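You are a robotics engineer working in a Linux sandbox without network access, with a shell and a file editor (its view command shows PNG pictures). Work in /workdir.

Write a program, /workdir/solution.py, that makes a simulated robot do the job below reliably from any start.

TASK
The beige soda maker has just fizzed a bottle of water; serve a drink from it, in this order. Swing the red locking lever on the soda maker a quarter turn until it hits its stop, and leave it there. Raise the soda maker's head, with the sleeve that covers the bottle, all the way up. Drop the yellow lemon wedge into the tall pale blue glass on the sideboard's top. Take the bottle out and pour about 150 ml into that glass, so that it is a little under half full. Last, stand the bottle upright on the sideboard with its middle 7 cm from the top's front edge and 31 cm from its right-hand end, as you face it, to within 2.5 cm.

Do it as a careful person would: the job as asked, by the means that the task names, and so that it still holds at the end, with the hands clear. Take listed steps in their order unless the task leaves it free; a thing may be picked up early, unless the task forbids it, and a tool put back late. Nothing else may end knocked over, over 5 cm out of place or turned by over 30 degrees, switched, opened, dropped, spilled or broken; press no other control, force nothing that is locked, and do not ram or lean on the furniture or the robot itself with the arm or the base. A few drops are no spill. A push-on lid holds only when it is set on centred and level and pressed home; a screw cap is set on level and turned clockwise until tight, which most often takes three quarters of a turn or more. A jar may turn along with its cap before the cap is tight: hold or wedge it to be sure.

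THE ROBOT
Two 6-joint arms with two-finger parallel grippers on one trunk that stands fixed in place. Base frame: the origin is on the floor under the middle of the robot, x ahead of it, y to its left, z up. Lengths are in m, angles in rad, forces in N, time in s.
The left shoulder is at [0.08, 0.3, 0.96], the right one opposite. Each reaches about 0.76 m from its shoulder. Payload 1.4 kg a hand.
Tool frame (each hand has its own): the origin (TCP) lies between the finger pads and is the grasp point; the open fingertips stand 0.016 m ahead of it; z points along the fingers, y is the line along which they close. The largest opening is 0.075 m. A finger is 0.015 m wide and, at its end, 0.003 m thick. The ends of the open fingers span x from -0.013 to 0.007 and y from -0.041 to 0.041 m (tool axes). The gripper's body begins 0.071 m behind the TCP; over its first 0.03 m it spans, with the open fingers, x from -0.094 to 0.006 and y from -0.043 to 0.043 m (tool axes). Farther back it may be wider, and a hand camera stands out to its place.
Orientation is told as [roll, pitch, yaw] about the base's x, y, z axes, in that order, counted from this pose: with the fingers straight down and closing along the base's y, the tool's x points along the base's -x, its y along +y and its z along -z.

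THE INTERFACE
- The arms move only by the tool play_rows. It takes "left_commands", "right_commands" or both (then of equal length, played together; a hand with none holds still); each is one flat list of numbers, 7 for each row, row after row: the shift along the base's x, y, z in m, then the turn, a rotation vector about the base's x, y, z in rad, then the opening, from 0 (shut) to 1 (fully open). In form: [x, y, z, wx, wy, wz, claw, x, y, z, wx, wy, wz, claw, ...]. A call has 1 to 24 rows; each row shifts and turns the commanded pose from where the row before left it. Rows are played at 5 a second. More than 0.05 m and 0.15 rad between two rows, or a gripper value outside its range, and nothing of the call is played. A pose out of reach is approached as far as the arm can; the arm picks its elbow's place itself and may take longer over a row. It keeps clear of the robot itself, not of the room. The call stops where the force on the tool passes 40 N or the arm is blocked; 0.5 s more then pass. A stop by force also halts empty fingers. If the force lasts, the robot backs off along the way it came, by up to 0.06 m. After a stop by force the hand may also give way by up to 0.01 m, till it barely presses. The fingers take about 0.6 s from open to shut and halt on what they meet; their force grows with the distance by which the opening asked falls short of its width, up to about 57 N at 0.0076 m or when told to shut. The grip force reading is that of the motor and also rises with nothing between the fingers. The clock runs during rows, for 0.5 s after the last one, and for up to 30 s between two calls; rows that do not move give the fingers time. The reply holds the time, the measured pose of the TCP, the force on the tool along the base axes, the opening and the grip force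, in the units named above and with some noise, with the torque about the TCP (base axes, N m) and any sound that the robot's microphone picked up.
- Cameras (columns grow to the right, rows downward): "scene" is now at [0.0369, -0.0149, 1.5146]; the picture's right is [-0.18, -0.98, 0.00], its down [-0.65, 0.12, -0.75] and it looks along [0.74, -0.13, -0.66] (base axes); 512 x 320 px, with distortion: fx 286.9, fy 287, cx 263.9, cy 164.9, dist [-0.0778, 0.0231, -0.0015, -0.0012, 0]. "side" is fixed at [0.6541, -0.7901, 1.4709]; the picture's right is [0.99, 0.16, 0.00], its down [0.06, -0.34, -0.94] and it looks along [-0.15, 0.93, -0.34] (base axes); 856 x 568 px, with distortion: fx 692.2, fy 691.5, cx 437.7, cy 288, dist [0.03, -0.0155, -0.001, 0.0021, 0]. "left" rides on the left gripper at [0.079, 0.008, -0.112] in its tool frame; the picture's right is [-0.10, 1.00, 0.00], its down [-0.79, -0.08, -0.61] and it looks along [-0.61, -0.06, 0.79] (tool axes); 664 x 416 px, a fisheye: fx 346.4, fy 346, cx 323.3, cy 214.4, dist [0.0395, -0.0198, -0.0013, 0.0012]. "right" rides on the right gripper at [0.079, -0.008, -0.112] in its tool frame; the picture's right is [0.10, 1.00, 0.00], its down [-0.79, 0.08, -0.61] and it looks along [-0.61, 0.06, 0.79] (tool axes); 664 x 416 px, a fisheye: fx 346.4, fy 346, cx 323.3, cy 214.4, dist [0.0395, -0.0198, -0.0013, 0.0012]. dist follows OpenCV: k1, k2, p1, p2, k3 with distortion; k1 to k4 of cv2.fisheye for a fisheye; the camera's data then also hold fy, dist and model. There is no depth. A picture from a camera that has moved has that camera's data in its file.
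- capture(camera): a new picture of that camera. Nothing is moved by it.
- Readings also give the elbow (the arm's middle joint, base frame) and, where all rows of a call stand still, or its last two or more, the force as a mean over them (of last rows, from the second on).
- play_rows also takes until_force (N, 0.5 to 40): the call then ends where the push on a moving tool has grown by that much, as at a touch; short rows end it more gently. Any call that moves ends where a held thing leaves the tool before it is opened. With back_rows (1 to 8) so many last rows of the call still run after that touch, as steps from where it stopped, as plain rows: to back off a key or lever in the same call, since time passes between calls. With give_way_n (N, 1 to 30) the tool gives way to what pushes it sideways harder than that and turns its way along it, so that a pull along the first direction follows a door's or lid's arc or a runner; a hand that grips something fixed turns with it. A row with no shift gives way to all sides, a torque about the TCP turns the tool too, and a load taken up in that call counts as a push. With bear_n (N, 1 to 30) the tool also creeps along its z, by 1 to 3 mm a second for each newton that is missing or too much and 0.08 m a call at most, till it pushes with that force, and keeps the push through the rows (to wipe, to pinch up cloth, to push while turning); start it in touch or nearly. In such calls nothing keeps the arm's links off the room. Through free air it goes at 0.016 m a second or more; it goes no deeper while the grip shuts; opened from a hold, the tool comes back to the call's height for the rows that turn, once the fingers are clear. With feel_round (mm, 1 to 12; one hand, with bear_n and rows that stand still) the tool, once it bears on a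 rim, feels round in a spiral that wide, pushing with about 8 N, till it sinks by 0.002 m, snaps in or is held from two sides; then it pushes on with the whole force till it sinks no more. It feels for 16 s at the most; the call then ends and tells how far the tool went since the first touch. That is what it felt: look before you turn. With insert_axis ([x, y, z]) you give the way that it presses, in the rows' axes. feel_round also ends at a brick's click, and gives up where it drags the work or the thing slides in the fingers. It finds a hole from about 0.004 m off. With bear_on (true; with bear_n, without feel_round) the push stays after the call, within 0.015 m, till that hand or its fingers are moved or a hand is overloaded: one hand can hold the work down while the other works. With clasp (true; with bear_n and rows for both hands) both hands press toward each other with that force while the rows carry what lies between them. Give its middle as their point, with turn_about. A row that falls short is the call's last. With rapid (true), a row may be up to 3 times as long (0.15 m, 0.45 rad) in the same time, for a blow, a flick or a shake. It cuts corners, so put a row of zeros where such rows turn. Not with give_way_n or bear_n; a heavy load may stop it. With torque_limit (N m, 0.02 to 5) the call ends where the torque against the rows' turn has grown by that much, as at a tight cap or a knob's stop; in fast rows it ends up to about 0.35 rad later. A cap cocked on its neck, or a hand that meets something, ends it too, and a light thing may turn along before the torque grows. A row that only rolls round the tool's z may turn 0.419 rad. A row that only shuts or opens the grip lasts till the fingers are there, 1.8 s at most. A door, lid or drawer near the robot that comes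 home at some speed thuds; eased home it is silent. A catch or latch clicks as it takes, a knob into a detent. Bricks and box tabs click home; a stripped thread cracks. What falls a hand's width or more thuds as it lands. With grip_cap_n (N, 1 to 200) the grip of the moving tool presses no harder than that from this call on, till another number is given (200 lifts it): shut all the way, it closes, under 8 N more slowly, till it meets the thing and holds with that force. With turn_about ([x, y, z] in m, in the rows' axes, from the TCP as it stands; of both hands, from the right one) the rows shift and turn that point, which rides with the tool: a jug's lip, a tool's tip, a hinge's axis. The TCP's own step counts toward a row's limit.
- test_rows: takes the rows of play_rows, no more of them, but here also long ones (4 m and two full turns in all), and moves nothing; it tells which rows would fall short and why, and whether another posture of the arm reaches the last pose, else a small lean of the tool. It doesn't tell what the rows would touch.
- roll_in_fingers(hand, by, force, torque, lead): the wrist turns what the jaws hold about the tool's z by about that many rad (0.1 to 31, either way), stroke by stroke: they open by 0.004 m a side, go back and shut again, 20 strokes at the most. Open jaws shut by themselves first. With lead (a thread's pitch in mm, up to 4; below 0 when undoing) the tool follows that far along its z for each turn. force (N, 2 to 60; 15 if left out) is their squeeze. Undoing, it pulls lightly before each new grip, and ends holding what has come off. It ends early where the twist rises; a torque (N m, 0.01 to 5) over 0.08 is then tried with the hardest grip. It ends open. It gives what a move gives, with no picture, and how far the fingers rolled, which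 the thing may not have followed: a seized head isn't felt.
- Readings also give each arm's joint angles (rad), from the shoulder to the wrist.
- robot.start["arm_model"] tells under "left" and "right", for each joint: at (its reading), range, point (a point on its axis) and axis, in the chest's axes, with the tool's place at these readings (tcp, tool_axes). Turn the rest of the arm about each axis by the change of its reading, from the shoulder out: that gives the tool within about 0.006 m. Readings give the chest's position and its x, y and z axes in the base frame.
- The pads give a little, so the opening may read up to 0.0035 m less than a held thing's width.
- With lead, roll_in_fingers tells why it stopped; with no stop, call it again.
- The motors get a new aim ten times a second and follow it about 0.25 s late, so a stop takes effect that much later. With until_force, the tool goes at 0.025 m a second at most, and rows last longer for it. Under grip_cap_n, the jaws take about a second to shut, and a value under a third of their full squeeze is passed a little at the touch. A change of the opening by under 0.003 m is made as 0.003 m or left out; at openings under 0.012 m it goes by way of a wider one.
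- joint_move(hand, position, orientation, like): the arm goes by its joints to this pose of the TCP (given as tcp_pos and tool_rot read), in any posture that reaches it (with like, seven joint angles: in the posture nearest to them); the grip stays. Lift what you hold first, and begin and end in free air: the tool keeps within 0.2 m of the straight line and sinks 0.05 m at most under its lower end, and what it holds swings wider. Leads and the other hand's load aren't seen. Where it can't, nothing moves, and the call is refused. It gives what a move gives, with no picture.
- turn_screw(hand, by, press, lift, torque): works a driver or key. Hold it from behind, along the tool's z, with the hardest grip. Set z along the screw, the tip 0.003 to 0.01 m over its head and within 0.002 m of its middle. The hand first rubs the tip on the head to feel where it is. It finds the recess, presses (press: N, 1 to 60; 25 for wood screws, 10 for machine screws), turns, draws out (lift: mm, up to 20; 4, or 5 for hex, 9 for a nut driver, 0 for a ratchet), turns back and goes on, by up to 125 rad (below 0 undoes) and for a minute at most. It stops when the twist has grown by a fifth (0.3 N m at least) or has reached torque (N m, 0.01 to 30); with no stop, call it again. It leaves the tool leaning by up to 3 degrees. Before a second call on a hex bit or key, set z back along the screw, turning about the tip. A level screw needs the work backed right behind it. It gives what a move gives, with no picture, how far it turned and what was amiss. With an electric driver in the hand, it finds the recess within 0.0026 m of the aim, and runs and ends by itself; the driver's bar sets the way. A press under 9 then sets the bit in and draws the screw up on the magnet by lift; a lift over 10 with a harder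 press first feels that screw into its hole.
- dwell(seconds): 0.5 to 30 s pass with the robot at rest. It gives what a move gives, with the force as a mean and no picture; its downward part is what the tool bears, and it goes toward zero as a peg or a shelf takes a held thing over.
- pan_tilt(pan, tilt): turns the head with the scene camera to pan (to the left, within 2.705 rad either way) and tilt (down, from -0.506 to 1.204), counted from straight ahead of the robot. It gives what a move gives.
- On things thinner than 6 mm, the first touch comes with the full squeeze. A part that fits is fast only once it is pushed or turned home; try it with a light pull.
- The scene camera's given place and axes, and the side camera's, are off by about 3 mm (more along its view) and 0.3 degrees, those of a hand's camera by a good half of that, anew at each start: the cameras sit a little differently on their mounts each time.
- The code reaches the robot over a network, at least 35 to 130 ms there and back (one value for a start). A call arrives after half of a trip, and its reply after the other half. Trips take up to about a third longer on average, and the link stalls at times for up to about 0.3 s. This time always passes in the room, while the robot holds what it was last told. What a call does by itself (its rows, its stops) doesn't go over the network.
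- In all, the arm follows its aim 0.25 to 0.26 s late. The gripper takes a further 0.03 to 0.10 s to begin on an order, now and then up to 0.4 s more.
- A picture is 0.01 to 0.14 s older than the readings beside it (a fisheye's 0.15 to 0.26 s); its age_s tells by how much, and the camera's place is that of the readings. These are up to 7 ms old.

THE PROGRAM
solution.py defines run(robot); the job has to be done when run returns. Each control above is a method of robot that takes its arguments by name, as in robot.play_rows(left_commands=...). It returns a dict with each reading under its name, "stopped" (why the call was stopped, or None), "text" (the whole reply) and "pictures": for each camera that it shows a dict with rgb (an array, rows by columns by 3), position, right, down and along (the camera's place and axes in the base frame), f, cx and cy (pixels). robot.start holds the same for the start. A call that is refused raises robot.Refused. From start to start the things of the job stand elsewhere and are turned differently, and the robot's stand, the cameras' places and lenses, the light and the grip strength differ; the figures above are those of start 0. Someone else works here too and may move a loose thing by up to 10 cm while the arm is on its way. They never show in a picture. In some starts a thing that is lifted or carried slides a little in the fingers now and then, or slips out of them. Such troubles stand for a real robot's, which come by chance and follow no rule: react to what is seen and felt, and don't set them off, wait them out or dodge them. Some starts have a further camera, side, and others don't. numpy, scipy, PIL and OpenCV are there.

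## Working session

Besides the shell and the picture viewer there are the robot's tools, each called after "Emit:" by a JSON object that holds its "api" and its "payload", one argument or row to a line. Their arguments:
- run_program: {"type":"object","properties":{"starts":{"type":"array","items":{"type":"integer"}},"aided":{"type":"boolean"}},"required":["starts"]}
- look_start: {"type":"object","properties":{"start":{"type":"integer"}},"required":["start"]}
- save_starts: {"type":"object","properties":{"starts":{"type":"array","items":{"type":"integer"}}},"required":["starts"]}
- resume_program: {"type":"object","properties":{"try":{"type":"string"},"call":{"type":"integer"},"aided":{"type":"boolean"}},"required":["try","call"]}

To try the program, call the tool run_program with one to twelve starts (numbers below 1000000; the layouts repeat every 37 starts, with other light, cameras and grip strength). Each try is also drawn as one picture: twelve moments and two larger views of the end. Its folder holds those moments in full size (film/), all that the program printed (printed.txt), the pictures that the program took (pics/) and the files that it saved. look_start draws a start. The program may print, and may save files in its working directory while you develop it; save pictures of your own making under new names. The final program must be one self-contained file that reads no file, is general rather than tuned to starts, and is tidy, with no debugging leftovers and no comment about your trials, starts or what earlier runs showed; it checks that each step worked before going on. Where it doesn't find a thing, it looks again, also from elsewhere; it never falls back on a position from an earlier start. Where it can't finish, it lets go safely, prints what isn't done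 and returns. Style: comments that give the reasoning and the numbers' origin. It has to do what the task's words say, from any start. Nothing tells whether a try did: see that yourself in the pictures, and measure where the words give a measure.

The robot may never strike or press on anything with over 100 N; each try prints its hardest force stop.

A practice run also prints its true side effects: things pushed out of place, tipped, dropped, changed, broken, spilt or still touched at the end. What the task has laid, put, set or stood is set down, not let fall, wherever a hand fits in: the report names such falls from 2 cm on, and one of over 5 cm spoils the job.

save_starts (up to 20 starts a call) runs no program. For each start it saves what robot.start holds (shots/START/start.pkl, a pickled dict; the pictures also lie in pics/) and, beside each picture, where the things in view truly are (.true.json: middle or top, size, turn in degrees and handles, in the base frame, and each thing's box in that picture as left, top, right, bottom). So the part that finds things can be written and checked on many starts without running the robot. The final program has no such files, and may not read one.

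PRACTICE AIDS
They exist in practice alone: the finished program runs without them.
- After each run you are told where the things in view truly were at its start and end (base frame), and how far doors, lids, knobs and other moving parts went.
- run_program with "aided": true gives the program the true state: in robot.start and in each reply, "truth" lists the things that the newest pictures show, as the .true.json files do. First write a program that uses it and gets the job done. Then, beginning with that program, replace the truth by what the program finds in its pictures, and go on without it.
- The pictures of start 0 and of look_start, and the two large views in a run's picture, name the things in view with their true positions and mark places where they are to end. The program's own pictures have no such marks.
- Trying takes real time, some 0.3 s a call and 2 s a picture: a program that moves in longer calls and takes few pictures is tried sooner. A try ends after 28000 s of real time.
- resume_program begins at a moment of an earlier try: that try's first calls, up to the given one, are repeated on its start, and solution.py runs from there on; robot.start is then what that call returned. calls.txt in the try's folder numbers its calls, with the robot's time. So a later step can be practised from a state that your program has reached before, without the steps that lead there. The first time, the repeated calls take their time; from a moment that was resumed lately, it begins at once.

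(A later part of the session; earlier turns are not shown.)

```bash
cd /workdir; wc -l src/*.py; cat build.sh; cat src/10_geom.py src/20_vision.py
```

```text
   235 src/10_geom.py
   270 src/20_vision.py
   114 src/25_things.py
   308 src/30_arm.py
   188 src/40_finding.py
   271 src/50_workplace.py
   190 src/60_maker.py
   253 src/70_lemon.py
   277 src/80_bottle.py
    64 src/90_run.py
  2170 total
#!/bin/bash
# build.sh extra.py : the program + development harness ; build.sh : the final program
cd /workdir
cat src/*.py > /tmp/final.py; cp /tmp/final.py dev/lib.py
cat /tmp/final.py "$@" > solution.py
python3 -m py_compile solution.py && echo built
import collections
import contextlib
import functools
import itertools
import re

import cv2
import numpy as np
from scipy.ndimage import gaussian_filter, maximum_filter
from scipy.spatial import ConvexHull
from scipy.spatial.transform import Rotation


class Trouble(Exception):
    """A step that can't be done or didn't work."""


# ---------------------------------------------------------------- small geometry

UP = np.array([0.0, 0.0, 1.0])
deg = np.radians


def unit(v):
    return v / (np.linalg.norm(v, axis=-1, keepdims=True) + 1e-12)


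def turn(v):
    return Rotation.from_rotvec(v).as_matrix()


def turn_of(R):
    return Rotation.from_matrix(R).as_rotvec()


def about(axis, angle):
    """Rotation about the x (0), y (1) or z (2) axis; the angle may be an array."""
    c, s = np.cos(angle), np.sin(angle)
    R = np.zeros(np.shape(angle) + (3, 3))
    i, j = (axis + 1) % 3, (axis + 2) % 3
    R[..., axis, axis], R[..., i, i], R[..., j, j], R[..., j, i], R[..., i, j] = 1, c, c, s, -s
    return R


def heading(angle):
    return np.array([np.cos(angle), np.sin(angle), 0.0])


def level(v):
    """The level direction that v points in."""
    return unit(v * [1, 1, 0])


def azimuth(v):
    return np.arctan2(v[1], v[0])


def wrap(angle):
    return (angle + np.pi) % (2 * np.pi) - np.pi


FINGERS_DOWN = np.diag([-1.0, 1.0, -1.0])


def aim(yaw, pitch, roll=0.0):
    """Tool axes with the fingers along yaw, pitch above level; at roll 0 the camera hangs below."""
    return about(2, yaw) @ about(1, -np.pi / 2 - pitch) @ FINGERS_DOWN @ about(2, roll)


def between(a, b, step=0.01, angle=0.06):
    """Poses (place, axes) on the straight way from a to b, without a."""
    d, w = b[0] - a[0], turn_of(b[1] @ a[1].T)
    n = max(1, int(np.ceil(max(np.linalg.norm(d) / step, np.linalg.norm(w) / angle))))
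    return [(a[0] + d * k / n, turn(w * k / n) @ a[1]) for k in range(1, n + 1)]


def along(poses, step=0.01, angle=0.06):
    return poses[:1] + [p for a, b in zip(poses, poses[1:]) for p in between(a, b, step, angle)]


# ---------------------------------------------------------------- the arms' kinematics and shape
# Lengths and ranges are those of robot.start["arm_model"], without its idle third joint.

SIDE = {"left": 1.0, "right": -1.0}
UPPER_ARM, FOREARM, FOREARM_KINK, WRIST = 0.264, 0.2522, 0.240, 0.0741
REACH = UPPER_ARM + FOREARM  # from the shoulder to the knuckle, which is the wrist's first joint
WRIST_TO_TCP = np.array([0.0441, 0.0, 0.1662])
JOINT_LOW = np.array([-2.583, -1.536, 0.035, -1.536, 0.035, -2.059])
JOINT_HIGH = np.array([3.019, 2.059, 3.054, 1.536, 3.107, 2.059])
FULL_GAP = 0.075


def mount(side):
    return np.array([0.06, 0.3 * SIDE[side], 0.96])


def bearing(side, point):
    return azimuth(point - mount(side))


def stance_of(side, poses):
    """Each pose as the arm's swing, the knuckle's reach and height, and the wrist's pitch, yaw and roll."""
    P, R = np.array([p[0] for p in poses]), np.array([p[1] for p in poses])
    W = P - R @ WRIST_TO_TCP - mount(side)
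    swing = np.arctan2(W[:, 1], W[:, 0])
    R = about(2, -swing) @ R
    x, z = R[:, :, 0], R[:, :, 2]
    tip = (np.arctan2(z[:, 0], z[:, 2]) + np.pi / 2) % (2 * np.pi) - np.pi / 2
    x0 = np.stack([np.cos(tip), 0 * tip, -np.sin(tip)], 1)
    return np.stack([swing, np.hypot(W[:, 0], W[:, 1]) - WRIST * np.sin(tip), W[:, 2] - WRIST * np.cos(tip), tip,
                     np.arcsin(np.clip(z[:, 1], -1, 1)),
                     np.arctan2((x * np.cross(z, x0)).sum(1), (x * x0).sum(1))], 1)


def poses_of(side, stances):
    swing, r, h, tip, yaw, roll = np.transpose(stances)
    R = about(2, swing) @ about(1, tip) @ about(0, -yaw) @ about(2, roll)
    r, h = r + WRIST * np.sin(tip), h + WRIST * np.cos(tip)
    return list(zip(mount(side) + np.stack([r * np.cos(swing), r * np.sin(swing), h], 1) + R @ WRIST_TO_TCP, R))


def span_of(stances):
    """The knuckle's distance from the shoulder, which lies 0.02 m off the axis of the swing."""
    return np.hypot(stances[:, 1] - 0.02, stances[:, 2])


def stretched(stances, span):
    """The stances with the knuckle that far from the shoulder."""
    result = stances.copy()
    result[:, 1:3] = [0.02, 0] + (stances[:, 1:3] - [0.02, 0]) * (span / span_of(stances))[:, None]
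    return result


def joints_for(side, poses):
    """Joint angles (elbow up) for each pose, and the spare reach in m (below 0: out of reach)."""
    s, (swing, r, h, tip, yaw, roll) = SIDE[side], stance_of(side, poses).T
    span = np.hypot(r - 0.02, h)
    bend = np.arccos(np.clip((span ** 2 - UPPER_ARM ** 2 - FOREARM ** 2) / (2 * UPPER_ARM * FOREARM), -1, 1))
    lean = np.arctan2(r - 0.02, h) - np.arctan2(FOREARM * np.sin(bend), UPPER_ARM + FOREARM * np.cos(bend))
    Q = np.stack([-s * swing, lean, bend + FOREARM_KINK, tip - lean - bend - FOREARM_KINK,
                  np.pi / 2 + s * yaw, -s * roll], 1)
    # A radian short of a joint's end counts like 0.1 m of reach.
    spare = np.minimum(REACH - span, 0.1 * np.minimum(Q - JOINT_LOW, JOINT_HIGH - Q).min(1))
    return Q, spare


def links_at(side, Q):
    """The TCP's places and axes for rows of joint angles, and balls that fill the arm up to the wrist."""
    s, Q = SIDE[side], np.atleast_2d(Q)
    swing = about(2, -s * Q[:, 0])

    def ray_at(angle):
        return (swing @ np.stack([np.sin(angle), 0 * angle, np.cos(angle)], 1)[..., None])[..., 0]

    tip = Q[:, 1] + Q[:, 2] + Q[:, 3]
    shoulder = mount(side) + 0.02 * swing[:, :, 0]
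    elbow = shoulder + UPPER_ARM * ray_at(Q[:, 1])
    knuckle = elbow + FOREARM * ray_at(Q[:, 1] + Q[:, 2] - FOREARM_KINK)
    wrist = knuckle + WRIST * ray_at(tip)
    R = swing @ about(1, tip) @ about(0, -s * (Q[:, 4] - np.pi / 2)) @ about(2, -s * Q[:, 5])
    heel, outward = elbow + 0.06 * ray_at(Q[:, 1] + Q[:, 2] - np.pi / 2), ray_at(tip - np.pi / 2)
    balls = [shoulder + (elbow - shoulder) * t for t in (0.35, 0.55, 0.75, 1.0)]
    balls += [heel + (knuckle - heel) * t for t in np.linspace(0, 1, 7)]
    balls += [(knuckle + wrist) / 2, wrist + 0.045 * outward, wrist + 0.07 * outward]
    return wrist + R @ WRIST_TO_TCP, R, np.stack(balls, 1)


# Radii of those balls, measured in pictures: upper arm, elbow, forearm, wrist and its motor.
LINK_RADII = np.array([0.04] * 3 + [0.055] + [0.04] * 7 + [0.038, 0.04, 0.04])
# Sections of a finger, measured likewise: z, x from, x to, thickness. It is a tapering plate.
FINGER = np.array([[0.016, -0.009, 0.006, 0.003], [-0.012, -0.028, 0.008, 0.007],
                   [-0.055, -0.060, 0.011, 0.024], [-0.080, -0.075, 0.011, 0.024]])
# Its outline in the hand's camera: out along the inner face, round the tip, and back along the outer face.
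FINGER_OUTLINE = np.array([[-39.5, 0.6, -30], [-7.5, 0.6, 16.7], [5.4, 0.6, 16.7], [5.4, 3.3, 16.7],
                           [7, 7.3, -13], [9, 18.2, -45]]) / 1000


def finger_points(gap, sign, depths=FINGER[:, 0], across=2):
    cut = [[np.interp(-z, -FINGER[:, 0], FINGER[:, k]) for k in (1, 2, 3)] for z in depths]
    return np.array([[x, sign * y, z] for z, (x0, x1, thick) in zip(depths, cut)
                     for x in np.linspace(x0, x1, across) for y in (gap / 2, gap / 2 + thick)])


def inside_finger(local):
    """How far points of the tool frame lie within the fingers' outline, seen along the line of closing."""
    x, z = local[..., 0], local[..., 2]
    x0, x1 = (np.interp(-z, -FINGER[:, 0], FINGER[:, k]) for k in (1, 2))
    return np.minimum(np.minimum(0.83 * (x - x0), x1 - x), FINGER[0, 0] - z)  # that edge slants by 34 degrees


@functools.lru_cache(None)
def hand_balls(side, gap):
    """Balls (x, y, z, radius in the tool frame) that fill a hand: fingers, body, motor and camera."""
    depths = [0.016, 0.004, -0.012, -0.026, -0.04, -0.055, -0.07]
    balls = [[*p, 0.001] for sign in (1, -1) for p in finger_points(gap, sign, depths, 3)]
    balls += [[x, y, -0.086, 0.016] for x in (-0.079, -0.056, -0.032, -0.009) for y in (-0.028, 0, 0.028)]
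    balls += [[-0.044, 0, z, 0.036] for z in (-0.115, -0.145, -0.175)]
    balls += [[x, 0.005 * SIDE[side], -0.122, 0.009] for x in (0.0, 0.017, 0.034, 0.051, 0.068)]
    return np.array(balls + [[0.086, 0.008 * SIDE[side], -0.12, 0.021]])


# ---------------------------------------------------------------- what is in the way

def block(middle, yaw, half_a, half_b, low, high, corner=0.0):
    """An upright box with rounded upright edges, as a row of numbers."""
    return [middle[0], middle[1], yaw, half_a, half_b, low, high, corner]


def post(middle, radius, low, high):
    return block(middle, 0.0, radius, radius, low, high, radius)


def distance_to(blocks, P):
    """Signed distance from each point to the nearest block."""
    x, y, yaw, half_a, half_b, low, high, corner = np.asarray(blocks).T
    dx, dy = P[..., 0, None] - x, P[..., 1, None] - y
    a = np.abs(dx * np.cos(yaw) + dy * np.sin(yaw)) - half_a + corner
    b = np.abs(dy * np.cos(yaw) - dx * np.sin(yaw)) - half_b + corner
    flat = np.hypot(np.maximum(a, 0), np.maximum(b, 0)) + np.minimum(np.maximum(a, b), 0) - corner
    tall = np.maximum(low - P[..., 2, None], P[..., 2, None] - high)
    return (np.hypot(np.maximum(flat, 0), np.maximum(tall, 0)) + np.minimum(np.maximum(flat, tall), 0)).min(-1)


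def gaps_to(blocks, poses, balls):
    """For each pose, the least gap between the blocks and balls that ride with the tool."""
    centres = np.array([p + balls[:, :3] @ R.T for p, R in poses])
    return (distance_to(blocks, centres) - balls[:, 3]).min(1)


def clearance(side, poses, balls, blocks):
    """The same for the whole arm. Its links count 0.01 m thicker, since no camera checks where they are."""
    links = links_at(side, joints_for(side, poses)[0])[2]
    return np.minimum(gaps_to(blocks, poses, balls), (distance_to(blocks, links) - LINK_RADII - 0.01).min(1))


# ---------------------------------------------------------------- pictures

class View:
    """A picture with its camera. hidden marks pixels that show the robot itself."""

    def __init__(self, camera):
        self.rgb, self.f = camera["rgb"], camera["f"]
        self.eye = np.asarray(camera["position"], float)
        self.axes = np.array([camera["right"], camera["down"], camera["along"]], float)
        self.focal = np.array([self.f, camera.get("fy", self.f)])
        self.centre = np.array([camera["cx"], camera["cy"]])
        self.fisheye = camera.get("model") == "fisheye"
        self.k = np.r_[camera.get("dist", []), np.zeros(5)]
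        self.height, self.width = self.rgb.shape[:2]
        self.hidden = np.zeros((self.height, self.width), np.uint8)
        # Logarithms make the light's strength and cast drop out of all differences.
        # The channels are brightness, red against blue, and green against the two.
        r, g, b = np.moveaxis(np.log(self.rgb.astype(np.float32) + 12), 2, 0)
        self.tones = cv2.GaussianBlur(np.dstack([(r + g + b) / 3, 2 * (r - b), 2 * g - r - b]), (0, 0), 0.7)
        self._edges = None

    def _bend(self, a, b):
        k1, k2, p1, p2, k3 = self.k[:5]
        rr = a * a + b * b
        return (1 + rr * (k1 + rr * (k2 + rr * k3)), 2 * p1 * a * b + p2 * (rr + 2 * a * a),
                p1 * (rr + 2 * b * b) + 2 * p2 * a * b)

    def _swell(self, angle):
        return np.polyval([*self.k[3::-1], 1], angle * angle)

    def pixel(self, P):
        x, y, z = np.moveaxis((np.asarray(P) - self.eye) @ self.axes.T, -1, 0)
        if self.fisheye:
            r = np.hypot(x, y) + 1e-12
            angle = np.minimum(np.arctan2(r, z), 1.6)
            u, v = np.array([x, y]) / r * angle * self._swell(angle)
        else:
            z = np.maximum(z, 0.4 * np.hypot(x, y) + 1e-6)  # the lens model holds only near the picture
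            scale, du, dv = self._bend(x / z, y / z)
            u, v = x / z * scale + du, y / z * scale + dv
        return np.stack([u, v], -1) * self.focal + self.centre

    def ray(self, pixels):
        u, v = np.moveaxis((np.asarray(pixels, float) - self.centre) / self.focal, -1, 0)
        if self.fisheye:
            angle = r = np.hypot(u, v) + 1e-12
            for _ in range(10):
                angle = r / self._swell(angle)
            d = [u / r * np.sin(angle), v / r * np.sin(angle), np.cos(angle)]
        else:
            a, b = u, v
            for _ in range(20):
                scale, du, dv = self._bend(a, b)
                a, b = (u - du) / scale, (v - dv) / scale
            d = [a, b, np.ones_like(a)]
        return unit(np.stack(d, -1) @ self.axes)

    def on_level(self, pixels, z):
        d = self.ray(pixels)
        return self.eye + d * (z - self.eye[2]) / d[..., 2:]

    def correct(self, shift, twist):
        """Move the camera to where it was found to be."""
        self.eye, self.axes = self.eye + shift, self.axes @ twist.T

    def sample(self, pixels, image=None):
        q = np.asarray(pixels, np.float32)
        return cv2.remap(self.tones if image is None else image, q[..., 0], q[..., 1], cv2.INTER_LINEAR,
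                         borderMode=cv2.BORDER_REPLICATE)

    def shows(self, pixels, margin=3):
        u, v = np.moveaxis(np.round(pixels).astype(int), -1, 0)
        inside = (u >= margin) & (u < self.width - margin) & (v >= margin) & (v < self.height - margin)
        return inside & (self.hidden[np.clip(v, 0, self.height - 1), np.clip(u, 0, self.width - 1)] == 0)

    def rim(self, solid):
        """Indices of the corners on a convex solid's outline."""
        d = solid - self.eye
        w = unit(unit(d).mean(0))
        u = unit(np.cross(w, [0.01, 0.02, 1.0]))
        flat = np.stack([d @ u, d @ np.cross(w, u)], 1) / np.maximum(d @ w, 1e-3)[:, None]
        return ConvexHull(flat, qhull_options="QJ").vertices

    def cover(self, solid, grow=0):
        """Mask of the pixels that a convex solid covers."""
        corners = solid[self.rim(solid)]
        loop = np.linspace(corners, np.roll(corners, -1, 0), 8, endpoint=False, axis=1).reshape(-1, 3)
        mask = np.zeros_like(self.hidden)
        cv2.fillPoly(mask, [np.round(self.pixel(loop)).astype(np.int32)], 1)
        return cv2.dilate(mask, np.ones((2 * grow + 1,) * 2, np.uint8))

    def edges(self):
        """Twelve maps, one per direction, of how clear an edge across that direction is (0 to 1)."""
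        if self._edges is None:
            soft = cv2.GaussianBlur(self.tones, (0, 0), 0.8)
            gx, gy = cv2.Sobel(soft, -1, 1, 0) / 8, cv2.Sobel(soft, -1, 0, 1) / 8
            size = [np.linalg.norm(gx * np.float32(np.cos(t)) + gy * np.float32(np.sin(t)), axis=2)
                    for t in np.arange(12) * np.pi / 12]
            lead = [np.maximum(size[k] - 1.5 * size[k - 6], 0) * (self.hidden == 0) for k in range(12)]
            self._edges = np.array([cv2.GaussianBlur(e / (e + 0.03), (0, 0), 1.2) for e in lead])
        return self._edges

    def blobs(self, mask, least):
        """The pixels (u, v) of each patch of the mask, largest first."""
        count, labels, stats, _ = cv2.connectedComponentsWithStats((mask & (self.hidden == 0)).astype(np.uint8))
        order = sorted((k for k in range(1, count) if stats[k, 4] >= least), key=lambda k: -stats[k, 4])
        return [np.argwhere(labels == k)[:, ::-1] for k in order]


# ---------------------------------------------------------------- fitting shapes to a picture's edges
# A shape is a function from a few numbers (place, turn, ...) to named convex solids. Those whose
# name begins with "clear" hide nothing.

def rounded_box(a, b, z, corner=0.0, edge=0.0):
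    """Corners of a box over the ranges a, b, z; corner rounds its upright edges, edge its level ones."""
    steps = [(edge - edge * np.cos(t), edge - edge * np.sin(t)) for t in (deg([0, 45, 90]) if edge else [0])]
    middles = [(a[1] - corner, b[1] - corner), (a[0] + corner, b[1] - corner),
               (a[0] + corner, b[0] + corner), (a[1] - corner, b[0] + corner)]
    return np.array([[ma + (corner - inset) * np.cos(t), mb + (corner - inset) * np.sin(t), level]
                     for rise, inset in steps for level in (z[0] + rise, z[1] - rise)
                     for k, (ma, mb) in enumerate(middles)
                     for t in deg(90 * k + np.linspace(0, 90, 5 if corner else 1))])


def lathe(*profile):
    """Corners of a round solid from (radius, height) pairs."""
    t = np.arange(32) * np.pi / 16
    return np.concatenate([np.stack([r * np.cos(t), r * np.sin(t), z + 0 * t], 1) for r, z in profile])


def behind(solid, eye, P):
    """Which points the solid hides from the eye. It counts 1.5 mm smaller, so as not to hide its own skin."""
    planes = ConvexHull(solid).equations
    near, far = (Q @ planes[:, :3].T + planes[:, 3] + 0.0015 for Q in (eye, P))
    t = near / (near - far + 1e-12)
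    enters, leaves = np.where((near > 0) & (far < 0), t, 0).max(1), np.where((near < 0) & (far > 0), t, 1).min(1)
    return (enters < leaves) & ~((near > 0) & (far > 0)).any(1)


class Outline:
    """Points along the visible outlines of solids, which can be followed as the solids move."""

    def __init__(self, view, solids, spacing):
        self.view, rows, first = view, [], 0
        for k, solid in enumerate(solids.values()):
            i = view.rim(solid)
            j, d = np.roll(i, -1), solid - view.eye
            length = np.linalg.norm(unit(d[j]) - unit(d[i]), axis=1) * view.f
            ends = np.r_[0, np.cumsum(length)]
            s = np.arange(spacing / 2, ends[-1], spacing)
            e = np.searchsorted(ends, s) - 1
            t, far = (s - ends[e]) / length[e], np.linalg.norm(d, axis=1)
            t = t * far[i[e]] / (t * far[i[e]] + (1 - t) * far[j[e]])
            rows.append([i[e] + first, j[e] + first, t, np.full(len(t), k)])
            first += len(solid)
        self.i, self.j, self.t, part = (np.concatenate(column) for column in zip(*rows))
        P = self.points(solids)
        keep = view.shows(view.pixel(P)) & ((P - view.eye) @ view.axes[2] > 0.02)
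        for k, (name, solid) in enumerate(solids.items()):
            if not name.startswith("clear"):
                others = keep & (part != k)
                keep[others] = ~behind(solid, view.eye, P[others])
        self.i, self.j, self.t = self.i[keep], self.j[keep], self.t[keep]
        self.names = np.array(list(solids))[part[keep]]
        self.pixels = view.pixel(P[keep])
        self.tangents = unit(view.pixel(self.points(solids, 1e-3)) - self.pixels)
        self.normals = self.tangents @ [[0, 1], [-1, 0]]
        self.kinds = np.round(np.arctan2(self.normals[:, 1], self.normals[:, 0]) * 12 / np.pi).astype(int) % 12

    def points(self, solids, further=0.0):
        V = np.concatenate(list(solids.values()))
        return V[self.i] + (self.t[:, None] + further) * (V[self.j] - V[self.i])

    def slopes(self, shape, x, spread):
        """The points' pixels at x, and how far they move for one spread of each number."""
        at = [self.view.pixel(self.points(shape(x + 0.01 * dx))) for dx in np.vstack([0 * spread, np.diag(spread)])]
        return at[0], 100 * (np.stack(at[1:], 2) - at[0][..., None])

    def steps(self, reach):
        """Along each point's normal: the offsets of the picture's edges, and their clearness (0 to 1)."""
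        s = np.arange(-reach - 1, reach + 1.01, 0.5)
        across = self.pixels[:, None] + s[:, None] * self.normals[:, None]
        tones = np.mean([self.view.sample(across + a * self.tangents[:, None]) for a in (-1.5, 0, 1.5)], 0)
        g = np.linalg.norm(tones[:, 2:] - tones[:, :-2], axis=2)
        a, b, c = g[:, :-2], g[:, 1:-1], g[:, 2:]
        offsets = s[2:-2] + 0.25 * np.clip((c - a) / np.maximum(2 * b - a - c, 1e-6), -1, 1)
        return offsets, np.where((b >= a) & (b > c), b * b / (b * b + 0.04 ** 2), 0)


class Fit:
    """The numbers x found, how well each outline point lies on an edge (0 to 1), and x's uncertainty."""

    def __init__(self, x, hits=np.zeros(0), names=np.zeros(0, str), error=None):
        self.x, self.hits, self.names, self.error = x, hits, names, error
        self.score = float(hits.mean()) if len(hits) else 0.0

    def part(self, name):
        hits = self.hits[np.char.startswith(self.names, name)]
        return float(hits.mean()) if len(hits) >= 4 else 0.0


def settle(view, shape, x, guess, spread, widths=(3.0, 1.8, 1.1), spacing=3.0):
    """Pull the outline onto the edges near it, in ever narrower bands (px); guess +- spread is the prior."""
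    for width in widths:
        line = Outline(view, shape(x), spacing)
        if len(line.pixels) < 10:
            return Fit(x)
        A = np.einsum("ij,ijk->ik", line.normals, line.slopes(shape, x, spread)[1])
        offsets, clearness = line.steps(int(3 * width) + 2)
        z = np.zeros(len(x))
        for _ in range(6):
            pull = clearness * np.exp(-0.5 * ((offsets - (A @ z)[:, None]) / width) ** 2)
            total = pull.sum(1)
            # Neighbouring points err alike, so four of them count as one.
            weight = total / (total + 0.25) / (4 * width ** 2)
            H = A.T @ (A * weight[:, None]) + np.eye(len(x))
            z = np.linalg.solve(H, A.T @ (weight * (pull * offsets).sum(1) / (total + 1e-9)) + (guess - x) / spread)
        x = x + z * spread
    return Fit(x, pull.max(1), line.names, np.sqrt(np.diag(np.linalg.inv(H))) * spread)


def seek(view, shape, guesses, spread, reach, tries=4):
    """Slide the outline of each guess over the picture by up to reach px, and settle it from the best places.

    The first guess is the likeliest, and the middle of the prior."""
    line = Outline(view, shape(guesses[0]), 7.0)
    if len(line.pixels) < 8:
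        return Fit(guesses[0])
    pad = reach + 40
    maps = np.pad(view.edges(), ((0, 0), (pad, pad), (pad, pad)))
    places = []
    for x in guesses:
        q = view.pixel(line.points(shape(x)))
        cells = np.clip(np.round(q).astype(int), -39, [view.width + 38, view.height + 38]) + pad
        match = sum(maps[k, v - reach:v + reach + 1:2, u - reach:u + reach + 1:2]
                    for k, (u, v) in zip(line.kinds, cells))
        for v, u in np.argwhere((match == maximum_filter(match, 5)) & (match > 0.8 * match.max())):
            places.append((match[v, u], x, q + [2 * u - reach, 2 * v - reach]))
    tried, fits = [], [Fit(guesses[0])]
    for _, x, q in sorted(places, key=lambda place: -place[0]):
        if len(tried) < tries and all(np.abs(q - other).mean() > 2.5 for other in tried):
            tried.append(q)
            for _ in range(2):
                pixels, A = line.slopes(shape, x, spread)
                A, miss = A.reshape(-1, len(x)) / 6, (q - pixels).ravel() / 6
                x = x + spread * np.linalg.solve(A.T @ A + np.eye(len(x)), A.T @ miss + (guesses[0] - x) / spread)
            fits.append(settle(view, shape, x, guesses[0], spread))
    return max(fits, key=lambda fit: fit.score)


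def as_seen(solids, eye, x):
    """The solids as they appear if the camera is off by the shift x[:3] and the turn x[3:6]."""
    R = turn(x[3:6])
    return {name: eye + (solid - eye - x[:3]) @ R for name, solid in solids.items()}




def camera_error(view, solids, shift, twist):
    """Fit how far the camera is off, which may be by about that shift and turn.

    Sliding the outline stands in for two of the turns. The third turn and the shifts are tried in ever finer steps."""
    spread, best = np.repeat([shift, twist], 3), Fit(np.zeros(6))
    steps = np.array([np.r_[shift * np.array(s[:3]), twist * s[3] * view.axes[2]]
                      for s in itertools.product((0, -1, 1), repeat=4)])
    for share in (1.3, 0.45):
        reach = int(2 * share * view.f * twist) + 8
        fit = seek(view, lambda x: as_seen(solids, view.eye, x), best.x + share * steps, spread, reach)
        best = max(best, fit, key=lambda fit: fit.score)
    return best
```

```bash
cd /workdir; cat src/25_things.py src/30_arm.py
```

```text
# ---------------------------------------------------------------- the things
# Their sizes were measured in calibrated pictures. Where they stand is always seen anew.

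TOP = 0.86  # height of the sideboard's top
# The maker's frame: origin under the nozzle, a toward its back, b to its left, z from the floor.
PIVOT = np.array([0.050, -0.058, 1.185])  # the lever's shaft, at half height of its red flag
HEAD_TRAVEL = 0.135
TAB_UNDERSIDE = 1.1227
BASE_TOP = 0.874
MAKER_BODY = {
    "base": rounded_box((-0.0705, 0.160), (-0.065, 0.065), (TOP, BASE_TOP), 0.04, 0.003),
    "column": rounded_box((0.0594, 0.1557), (-0.0502, 0.0502), (BASE_TOP, 1.30), 0.0285, 0.0065),
    "rail": rounded_box((0.0577, 0.0604), (-0.0113, 0.0113), (1.09, 1.2895))}
MAKER_HEAD = {
    "head": rounded_box((-0.0493, 0.0562), (-0.04, 0.04), (1.1124, 1.1553), 0.025, 0.0095),
    "tab": rounded_box((-0.0746, -0.0483), (-0.025, 0.025), (TAB_UNDERSIDE, 1.1326), 0.002, 0.002),
    "collar": lathe((0.0233, 1.1042), (0.0233, 1.1134))}
FLAG = rounded_box((-0.0038, 0.0038), (-0.0305, 0.018), (-0.012, 0.012), 0.002, 0.002)
LATCH_TOP, HEAD_UNDERSIDE = 1.168, 1.1124
# The bottle, from its foot up: body, cone and neck.
BOTTLE_R, NECK_R, SHOULDER_H, NECK_H, BOTTLE_H = 0.04, 0.0165, 0.1575, 0.213, 0.23
BOTTLE = {"clear bottle": lathe((BOTTLE_R, 0), (BOTTLE_R, SHOULDER_H), (NECK_R, NECK_H))}
NECK = {"clear neck": lathe((NECK_R, NECK_H), (NECK_R, BOTTLE_H))}
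GLASS_R, RIM, GLASS_FLOOR = 0.036, TOP + 0.13, TOP + 0.008
GLASS = {"clear glass": lathe((0.0317, TOP), (GLASS_R, RIM)),
         "clear glass, outer rim": lathe((GLASS_R, RIM - 3e-4), (GLASS_R, RIM)),
         "clear glass, inner rim": lathe((0.0337, RIM - 3e-4), (0.0337, RIM))}
LEMON = rounded_box((-0.021, 0.021), (-0.006, 0.006), (TOP, TOP + 0.014), 0.0055)
LEMON_Z = TOP + 0.007
FILTER = {"tank": lathe((0.0676, 0.142), (0.0747, 0.36)), "ring": lathe((0.078, 0.257), (0.078, 0.263))}  # on legs
SLAB, TOP_DEPTH = 0.02, 0.5  # the thickness of the sideboard's top, and from its front edge to the wall


def moved(solids, place):
    return {name: place + solid for name, solid in solids.items()}


def glass_inside(z):
    """The glass's inner radius at that height."""
    return np.interp(z, [GLASS_FLOOR, RIM], [0.0287, 0.0335])


def glass_holds(z):
    """The ml in the glass with the water at that height: a cone's frustum, less 5 ml for the wedge."""
    r0, r = glass_inside(GLASS_FLOOR), glass_inside(z)
    return 1e6 * np.pi / 3 * (z - GLASS_FLOOR) * (r0 * r0 + r0 * r + r * r) - 5


def tilt_that_leaves(ml):
    """The bottle's tilt at which so much lies under its lip, summed over slices of its inside."""
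    z, x = np.arange(0.004, BOTTLE_H, 0.001)[:, None], np.arange(-BOTTLE_R, BOTTLE_R, 0.0005)
    lip = NECK_R - 0.0025
    r = np.interp(z, [SHOULDER_H, NECK_H], [BOTTLE_R - 0.001, lip])
    cells = np.sqrt(np.maximum(r * r - x * x, 0))  # twice this in m, by 1 by 0.5 mm, is this in ml
    tilts = deg(np.arange(100, 39, -1.0))
    return np.interp(ml, [cells[(z - BOTTLE_H) * np.cos(t) < (x - lip) * np.sin(t)].sum() for t in tilts], tilts)


class Frame:
    """Where a thing stands and which way it faces."""

    def __init__(self, x, y, yaw=0.0):
        self.origin, self.yaw = np.array([x, y, 0.0]), yaw

    def place(self, local):
        return self.origin + np.asarray(local) @ about(2, self.yaw).T

    def local(self, point):
        return (np.asarray(point) - self.origin) @ about(2, self.yaw)


class Maker(Frame):
    def __init__(self, x, y, yaw, lever=0.0, lift=0.0):
        super().__init__(x, y, yaw)
        self.lever, self.lift = lever, lift

    def solids(self, bottle=True):
        parts = {**MAKER_BODY, **moved(MAKER_HEAD, self.lift * UP), "flag": PIVOT + FLAG @ about(2, self.lever).T,
                 **(moved(BOTTLE, BASE_TOP * UP) if bottle else {})}
        return {name: self.place(solid) for name, solid in parts.items()}

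    def changed(self, **numbers):
        x, y, _ = self.origin
        return Maker(**{"x": x, "y": y, "yaw": self.yaw, "lever": self.lever, "lift": self.lift, **numbers})

    def body_blocks(self):
        return [block(self.place([0.045, 0, 0]), self.yaw, 0.115, 0.065, TOP, BASE_TOP, 0.04),
                block(self.place([0.107, 0, 0]), self.yaw, 0.05, 0.05, TOP, 1.30, 0.028),
                block(self.place([0.075, -0.055, 0]), self.yaw, 0.032, 0.014, 1.14, 1.153)]  # the lever's bracket

    def head_blocks(self):
        """Head, collar, fizz button, nozzle and, last, the tab."""
        z = self.lift
        return [block(self.place([0.003, 0, 0]), self.yaw, 0.053, 0.04, 1.119 + z, 1.148 + z, 0.025),
                block(self.place([0.003, 0, 0]), self.yaw, 0.048, 0.035, HEAD_UNDERSIDE + z, 1.156 + z, 0.02),
                post(self.origin, 0.0233, 1.104 + z, 1.12 + z),
                post(self.place([0.005, 0, 0]), 0.022, 1.15 + z, 1.164 + z),
                post(self.origin, 0.003, 0.976 + z, 1.11 + z),
                block(self.place([-0.06, 0, 0]), self.yaw, 0.015, 0.025, TAB_UNDERSIDE + z, 1.133 + z)]

    def lever_blocks(self):
        """The red flag and the steel latch under it."""
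        yaw = self.yaw + self.lever
        pivot, left = self.place(PIVOT), heading(yaw + np.pi / 2)
        return [block(pivot - 0.006 * left, yaw, 0.004, 0.0245, 1.173, 1.197),
                block(pivot + 0.017 * left, yaw, 0.005, 0.023, 1.156, LATCH_TOP)]


def bottle_blocks(foot):
    z = foot[2]
    return [post(foot, BOTTLE_R, z, z + 0.172), post(foot, 0.034, z, z + 0.192), post(foot, 0.026, z, z + NECK_H),
            post(foot, NECK_R, z, z + BOTTLE_H)]


# ---------------------------------------------------------------- one arm

# The joints act like springs with dry friction. Both were measured against the robot's readings.
STIFFNESS = np.array([80.0, 80.0, 80.0, 16.0, 10.0, 10.0])       # N m per rad
FRICTION = np.array([6.0, 12.5, 7.0, 6.5, 4.5, 4.5]) / 1000      # rad by which a joint stops short
PLAY = 0.003                                                     # of the first, this much doesn't show in its reading
STILL = [0.0] * 6
HAND_CAMERA_ERROR = np.repeat([0.0015, deg(0.17)], 3)            # as the robot's description gives it


def span_table(extra):
    """Spans as read, and as they truly are less the extra by which the bent arm is longer than it reads.

    The extra stems from the elbow's angle, which does ever less as the arm gets straight. The table ends
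    where the true span grows no more. The curve was fitted to pictures taken while stretching."""
    bend = np.linspace(3.1, 0.15, 200)
    slope = REACH / 2 * np.sin(bend / 2)
    true = REACH * np.cos((bend - extra * slope / (slope ** 2 + 0.0124 ** 2)) / 2)
    end = np.argmax(np.diff(true, append=0) < 0) + 1
    return REACH * np.cos(bend[:end] / 2), true[:end] - extra


class Arm:
    """Moves one hand. Poses are true ones: the motors' readings, put right by what the camera found."""

    def __init__(self, robot, readings, side):
        self.robot, self.readings, self.side = robot, readings, side
        self.error = np.zeros(6)                         # from the stance as read to the true one
        self.spans = span_table(0.0)
        self.opening = min(1.0, self.gap() / FULL_GAP)
        self.holds = None                                # the name of what the hand carries
        self.load = np.zeros((0, 4))                     # balls that fill it
        self.push = np.zeros(3)                          # the force that the hand is meant to exert
        self.push_at = np.zeros(3)                       # where it acts, in the tool frame
        self.heard = ""
        self.camera = Fit(np.zeros(6))                   # how far the camera is off on its mount
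        self.start_afresh()
        self.in_tool_frame(robot.start["pictures"][side])

    def start_afresh(self):
        """After a stop, the robot goes on from where the hand is."""
        self.slack = np.zeros(6)                         # the way each joint last went, -1 to 1
        self.told = self.raw()                           # the pose that the robot last was told
        self.goal = self.told                            # the pose that it is meant to read
        self.lead = (np.zeros(3), np.eye(3))             # what trim() found it has to be told on top
        if self.holds != "bottle":
            self.push = np.zeros(3)

    def value(self, name):
        return self.readings[f"{self.side}_{name}"]

    def gap(self):
        return float(self.value("finger_gap"))

    def raw(self):
        R = Rotation.from_euler("xyz", self.value("tool_rot")).as_matrix() @ FINGERS_DOWN
        return np.array(self.value("tcp_pos"), float), R

    def read(self):
        (p, R), play = self.raw(), about(2, SIDE[self.side] * PLAY * self.slack[0])
        return mount(self.side) + play @ (p - mount(self.side)), play @ R

    def unerring(self, pose):
        """The true stance at a pose as read, but for the error."""
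        stances = stance_of(self.side, [pose])
        return stretched(stances, np.interp(span_of(stances), *self.spans))

    def true(self, pose):
        return poses_of(self.side, self.unerring(pose) + self.error)[0]

    def pose(self):
        return self.true(self.read())

    def meant(self):
        return self.true(self.goal)

    def as_read(self, poses):
        stances = stance_of(self.side, poses) - self.error
        return poses_of(self.side, stretched(stances, np.interp(span_of(stances), *self.spans[::-1])))

    def spare(self, poses):
        """The reach that is left at each pose."""
        span = span_of(stance_of(self.side, poses) - self.error)
        return np.minimum(self.spans[1][-1] - span, joints_for(self.side, self.as_read(poses))[1])

    def balls(self, gap):
        return np.vstack([hand_balls(self.side, round(gap, 3)), self.load])

    def hide_in(self, view):
        """Mask this arm in a picture from another camera; 0.015 m more covers the readings' error."""
        p, R = self.pose()
        links, balls = links_at(self.side, joints_for(self.side, [(p, R)])[0])[2][0], self.balls(self.gap())
        for centre, radius in zip(np.vstack([links, p + balls[:, :3] @ R.T]), np.r_[LINK_RADII, balls[:, 3]]):
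            depth = (centre - view.eye) @ view.axes[2]
            if depth > 0.1:
                u, v = view.pixel(centre)
                cv2.circle(view.hidden, (int(u), int(v)), int((radius + 0.015) * view.f / depth), 1, -1)

    def rows_for(self, q):
        """Rows that bring the joints to q, against their friction and with the push."""
        P, R, _ = links_at(self.side, q + np.vstack([np.zeros(6), 1e-4 * np.eye(6)]))
        spot = P + R @ self.push_at
        torque = (spot[1:] - spot[0]) @ self.push / 1e-4
        q = q + FRICTION * self.slack + torque / STIFFNESS
        (p,), (R,), _ = links_at(self.side, q)
        rows = []
        for p, R in between(self.told, (p + self.lead[0], self.lead[1] @ R), 0.048, 0.145):
            rows.append([*(p - self.told[0]), *turn_of(R @ self.told[1].T)])
            self.told = (p, R)
        return rows

    def rows_through(self, poses, speed, push=None):
        """Rows through the poses at that speed (m/s), while the push changes to the one given."""
        step, angle = speed / 5, min(0.13, speed * 1.2)
        fine = along([self.goal] + self.as_read(poses), min(step / 5, 0.002), angle / 5)
        # Near full stretch the true hand strays from its readings unless the elbow goes slowly.
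        bend = np.maximum(joints_for(self.side, fine)[0][:, 2] - FOREARM_KINK, 0.25)
        cost = np.cumsum([0] + [max(np.linalg.norm(b[0] - a[0]) / step, np.linalg.norm(turn_of(b[1] @ a[1].T)) / angle,
                                    elbow / 0.11) for a, b, elbow in zip(fine, fine[1:], np.abs(np.diff(np.log(bend))))])
        push = self.push if push is None else np.asarray(push, float)
        count = max(1, int(np.ceil(max(cost[-1], np.linalg.norm(push - self.push) / 4))))  # 4 N fill a row
        picks = [np.abs(cost - c).argmin() for c in np.linspace(0, cost[-1], count + 1)[:-1]] + [-1]
        Q, rows = joints_for(self.side, [fine[k] for k in picks])[0], []
        for before, q, self.push in zip(Q, Q[1:], np.linspace(self.push, push, count + 1)[1:]):
            self.slack = np.clip(self.slack + (q - before) / 0.0015, -1, 1)
            rows += self.rows_for(q)
        self.goal = fine[-1]
        return rows

    def play(self, rows, **options):
        """Play rows of (shift, turn), and collect what was heard."""
        for first in range(0, len(rows), 24):
            flat = [float(v) for row in rows[first:first + 24] for v in (*row, self.opening)]
            reply = self.robot.play_rows(**{f"{self.side}_commands": flat}, **options)
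            self.readings.update(reply)
            self.heard += "".join(line for line in reply["text"].splitlines() if line.startswith("heard"))
            short = max(map(float, re.findall(r"short by ([\d.]+) m", reply["text"])), default=0)
            if reply["stopped"] or short > 0.006:
                self.start_afresh()
                raise Trouble(f"the {self.side} hand was stopped: {reply['stopped'] or 'out of reach'}")

    def follow(self, poses, speed=0.1, rest=0, push=None):
        self.play(self.rows_through(poses, speed, push) + [STILL] * rest)

    def hop(self):
        """Go to the pose last worked out by a joint move, which a sagging load can't stop as it stops rows."""
        p, R = self.told
        angles = Rotation.from_matrix(R @ FINGERS_DOWN).as_euler("xyz")
        try:
            self.readings.update(self.robot.joint_move(hand=self.side, position=p.tolist(), orientation=angles.tolist(),
                                                       like=list(self.value("joint angles"))))
        except self.robot.Refused as refusal:
            raise Trouble(f"the {self.side} arm can't go there: {refusal}") from None
        if self.readings["stopped"]:
            raise Trouble(f"the {self.side} hand was stopped with its load: {self.readings['stopped']}")

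    def carry(self, poses, push=None):
        """Go through the poses with a load, in hops so short that it neither sloshes nor swings wide."""
        for pose in along([self.meant()] + poses, 0.08, 0.45)[1:]:
            self.rows_through([pose], 0.1, push)
            self.hop()

    def miss(self):
        """Shift and turn from where the hand reads to where it is meant to."""
        p, R = self.read()
        return self.goal[0] - p, turn_of(self.goal[1] @ R.T)

    def trim(self, within=0.0015, times=3):
        """In free air, make up what the hand still misses its goal by."""
        for _ in range(times):
            d, w = self.miss()
            if np.linalg.norm(d) < within and np.linalg.norm(w) < 12 * within:
                return
            q, now = joints_for(self.side, [self.goal, self.read()])[0]
            self.slack = np.where(np.abs(q - now) > 0.002, np.sign(q - now), self.slack)
            share = min(0.85, 0.02 / np.linalg.norm(d))
            if self.holds != "bottle" and np.linalg.norm(self.lead[0] + share * d) > 0.011:  # friction takes 0.008 m
                raise Trouble(f"something holds the {self.side} hand back")
            self.lead = (self.lead[0] + share * d, turn(share * w) @ self.lead[1])
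            rows = self.rows_for(q)
            self.hop() if self.holds == "bottle" else self.play(rows)

    def set_gap(self, gap, **options):
        self.opening = float(np.clip(gap / FULL_GAP, 0, 1))
        self.play([STILL] * 3, **options)

    def has_lost_it(self):
        """Fingers that shut on nothing read under 0.003 m, and the thinnest thing held is 0.012 m wide."""
        return self.holds is not None and self.gap() < 0.007

    def let_go(self, gap):
        self.holds, self.load = None, self.load[:0]
        self.set_gap(gap, grip_cap_n=200)

    def in_tool_frame(self, picture):
        """The view from this hand, its fingers masked. The open fingers' clearest outline tells how the camera sits."""
        view, (p, R) = View(picture), self.raw()
        view.correct((view.eye - p) @ R - view.eye, R.T)
        if self.gap() > 0.05:
            corners = FINGER_OUTLINE + [0, self.gap() / 2, 0]
            edges = {f"clear edge {k} {sign}": np.linspace(*corners[k:k + 2], 3) * [1, sign, 1]
                     for k in range(len(corners) - 1) for sign in (1, -1)}
            fit = settle(view, lambda x: as_seen(edges, view.eye, x), self.camera.x, np.zeros(6), HAND_CAMERA_ERROR,
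                         (5, 3, 1.8, 1.1))
            if fit.score > max(self.camera.score, 0.8):
                self.camera = fit
        view.correct(self.camera.x[:3], turn(self.camera.x[3:]))
        body = rounded_box((-0.094, 0.008), (-0.043, 0.043), (-0.16, -0.066))
        for solid in (finger_points(self.gap(), 1), finger_points(self.gap(), -1), body):
            view.hidden |= view.cover(solid, 6)
        return view

    def look(self):
        """A picture from this hand, which has to be at rest."""
        reply = self.robot.capture(camera=self.side)
        self.readings.update(reply)
        view, (p, R) = self.in_tool_frame(reply["pictures"][self.side]), self.pose()
        view.correct(p + R @ view.eye - view.eye, R)
        return view

    def learn(self, view, x):
        """Take over that the camera of this view was off by the shift x[:3] and the turn x[3:6]."""
        (p, R), twist = self.pose(), turn(x[3:6])
        found, read = stance_of(self.side, [(view.eye + x[:3] + twist @ (p - view.eye), twist @ R), self.read()])[:, None]
        if span_of(read)[0] < REACH - 0.025:
            self.spans = span_table((span_of(found) - span_of(read))[0])
        self.error = (found - self.unerring(self.read()))[0]
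        view.correct(x[:3], twist)


# ---------------------------------------------------------------- choosing how to move

def backed(pose, by, rise=0.0):
    """The pose drawn back along the fingers, but at no less than that slope."""
    return pose[0] - by * np.minimum(pose[1][:, 2], [1, 1, -rise]), pose[1]


class Plan:
    """One way of doing a move: a hand, its opening, its poses, and a cost for being awkward."""

    def __init__(self, arm, gap, poses, cost=0.0, **details):
        self.arm, self.gap, self.poses, self.cost = arm, gap, poses, cost
        self.rise = 0.0  # the least slope at which the hand comes down to its first pose
        self.__dict__.update(details)

    def backed(self, by, k=0):
        return backed(self.poses[k], by, self.rise)

    def gaps(self, blocks, poses=None):
        return clearance(self.arm.side, poses or self.poses, self.arm.balls(self.gap), blocks)

    def way_in(self, blocks, k=0):
        """The clearance on the way to a pose. It counts for less far from it, where the hand goes less exactly."""
        by = np.array([0, 0.015, 0.03, 0.06, 0.1])
        return (self.gaps(blocks, [self.backed(d, k) for d in by]) / np.minimum(1 + by / 0.04, 2)).min()


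def best_plan(plans, room, wanted=0.005, least_spare=0.007):
    """The cheapest plan that is in reach and touches nothing, or None.

    room(plan) is its least clearance. A plan costs the more the less of that, and of spare reach, it has."""
    for arm in {plan.arm for plan in plans}:
        own = [plan for plan in plans if plan.arm is arm]
        spare = arm.spare([pose for plan in own for pose in plan.poses])
        for plan, plan.spare in zip(own, np.minimum.reduceat(spare, np.cumsum([0] + [len(p.poses) for p in own[:-1]]))):
            plan.cost += np.exp(-max(plan.spare, 0) / 0.012)
    best = None
    for plan in sorted((plan for plan in plans if plan.spare > least_spare), key=lambda plan: plan.cost):
        if best and plan.cost >= best.cost - 0.01:
            break
        plan.room = room(plan)
        plan.cost += np.exp(-max(plan.room, 0) / wanted)
        if plan.room > 0 and (not best or plan.cost < best.cost):
            best = plan
    return best


def find_way(arm, start, goal, gap, blocks):
    """Poses from start to goal, or None. Where the direct way isn't clear, the arm draws in or rises for it."""
    a, b = stance_of(arm.side, [start, goal])
    plans = []
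    for inward, up, share in itertools.product((0, 0.03, 0.06, 0.1, 0.15, 0.22), (0, 0.04, 0.09, 0.16), (0.5, 0.25, 0)):
        if inward or up or share == 0.5:
            vias = [a + (b - a) * t + [0, -inward, up, 0, 0, 0] for t in (share, 1 - share)]
            stances = np.concatenate([[a]] + [np.linspace(c, d, 9)[1:] for c, d in zip([a] + vias, vias + [b])])
            poses = poses_of(arm.side, stances)
            steps = np.linalg.norm(np.diff([p for p, _ in poses], axis=0), axis=1)
            plans.append(Plan(arm, gap, poses, 0.8 * steps.sum(), gone=np.r_[0, np.cumsum(steps)]))

    def room(plan):
        # The ends are given, however tight they are, so that clearance counts for less near them.
        gaps, from_end = plan.gaps(blocks), np.minimum(plan.gone, plan.gone[-1] - plan.gone)
        lack = np.maximum(0.03 - np.where(plan.gone < plan.gone[-1] / 2, gaps[0], gaps[-1]), 0)
        return (gaps + lack * np.maximum(1 - from_end / 0.08, 0)).min() - 0.008

    best = best_plan(plans, room, 0.015, min(0.004, arm.spare([start])[0] - 0.002))
    return best and best.poses[1:]


def thinned(start, poses, step=0.075, angle=0.42):
    """Few of these poses, the last among them, yet so many that they lie within a hop of each other."""
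    kept = [start]
    for pose, after in zip(poses, poses[1:]):
        if len(between(kept[-1], after, step, angle)) > 1:
            kept.append(pose)
    return kept[1:] + poses[-1:]
```

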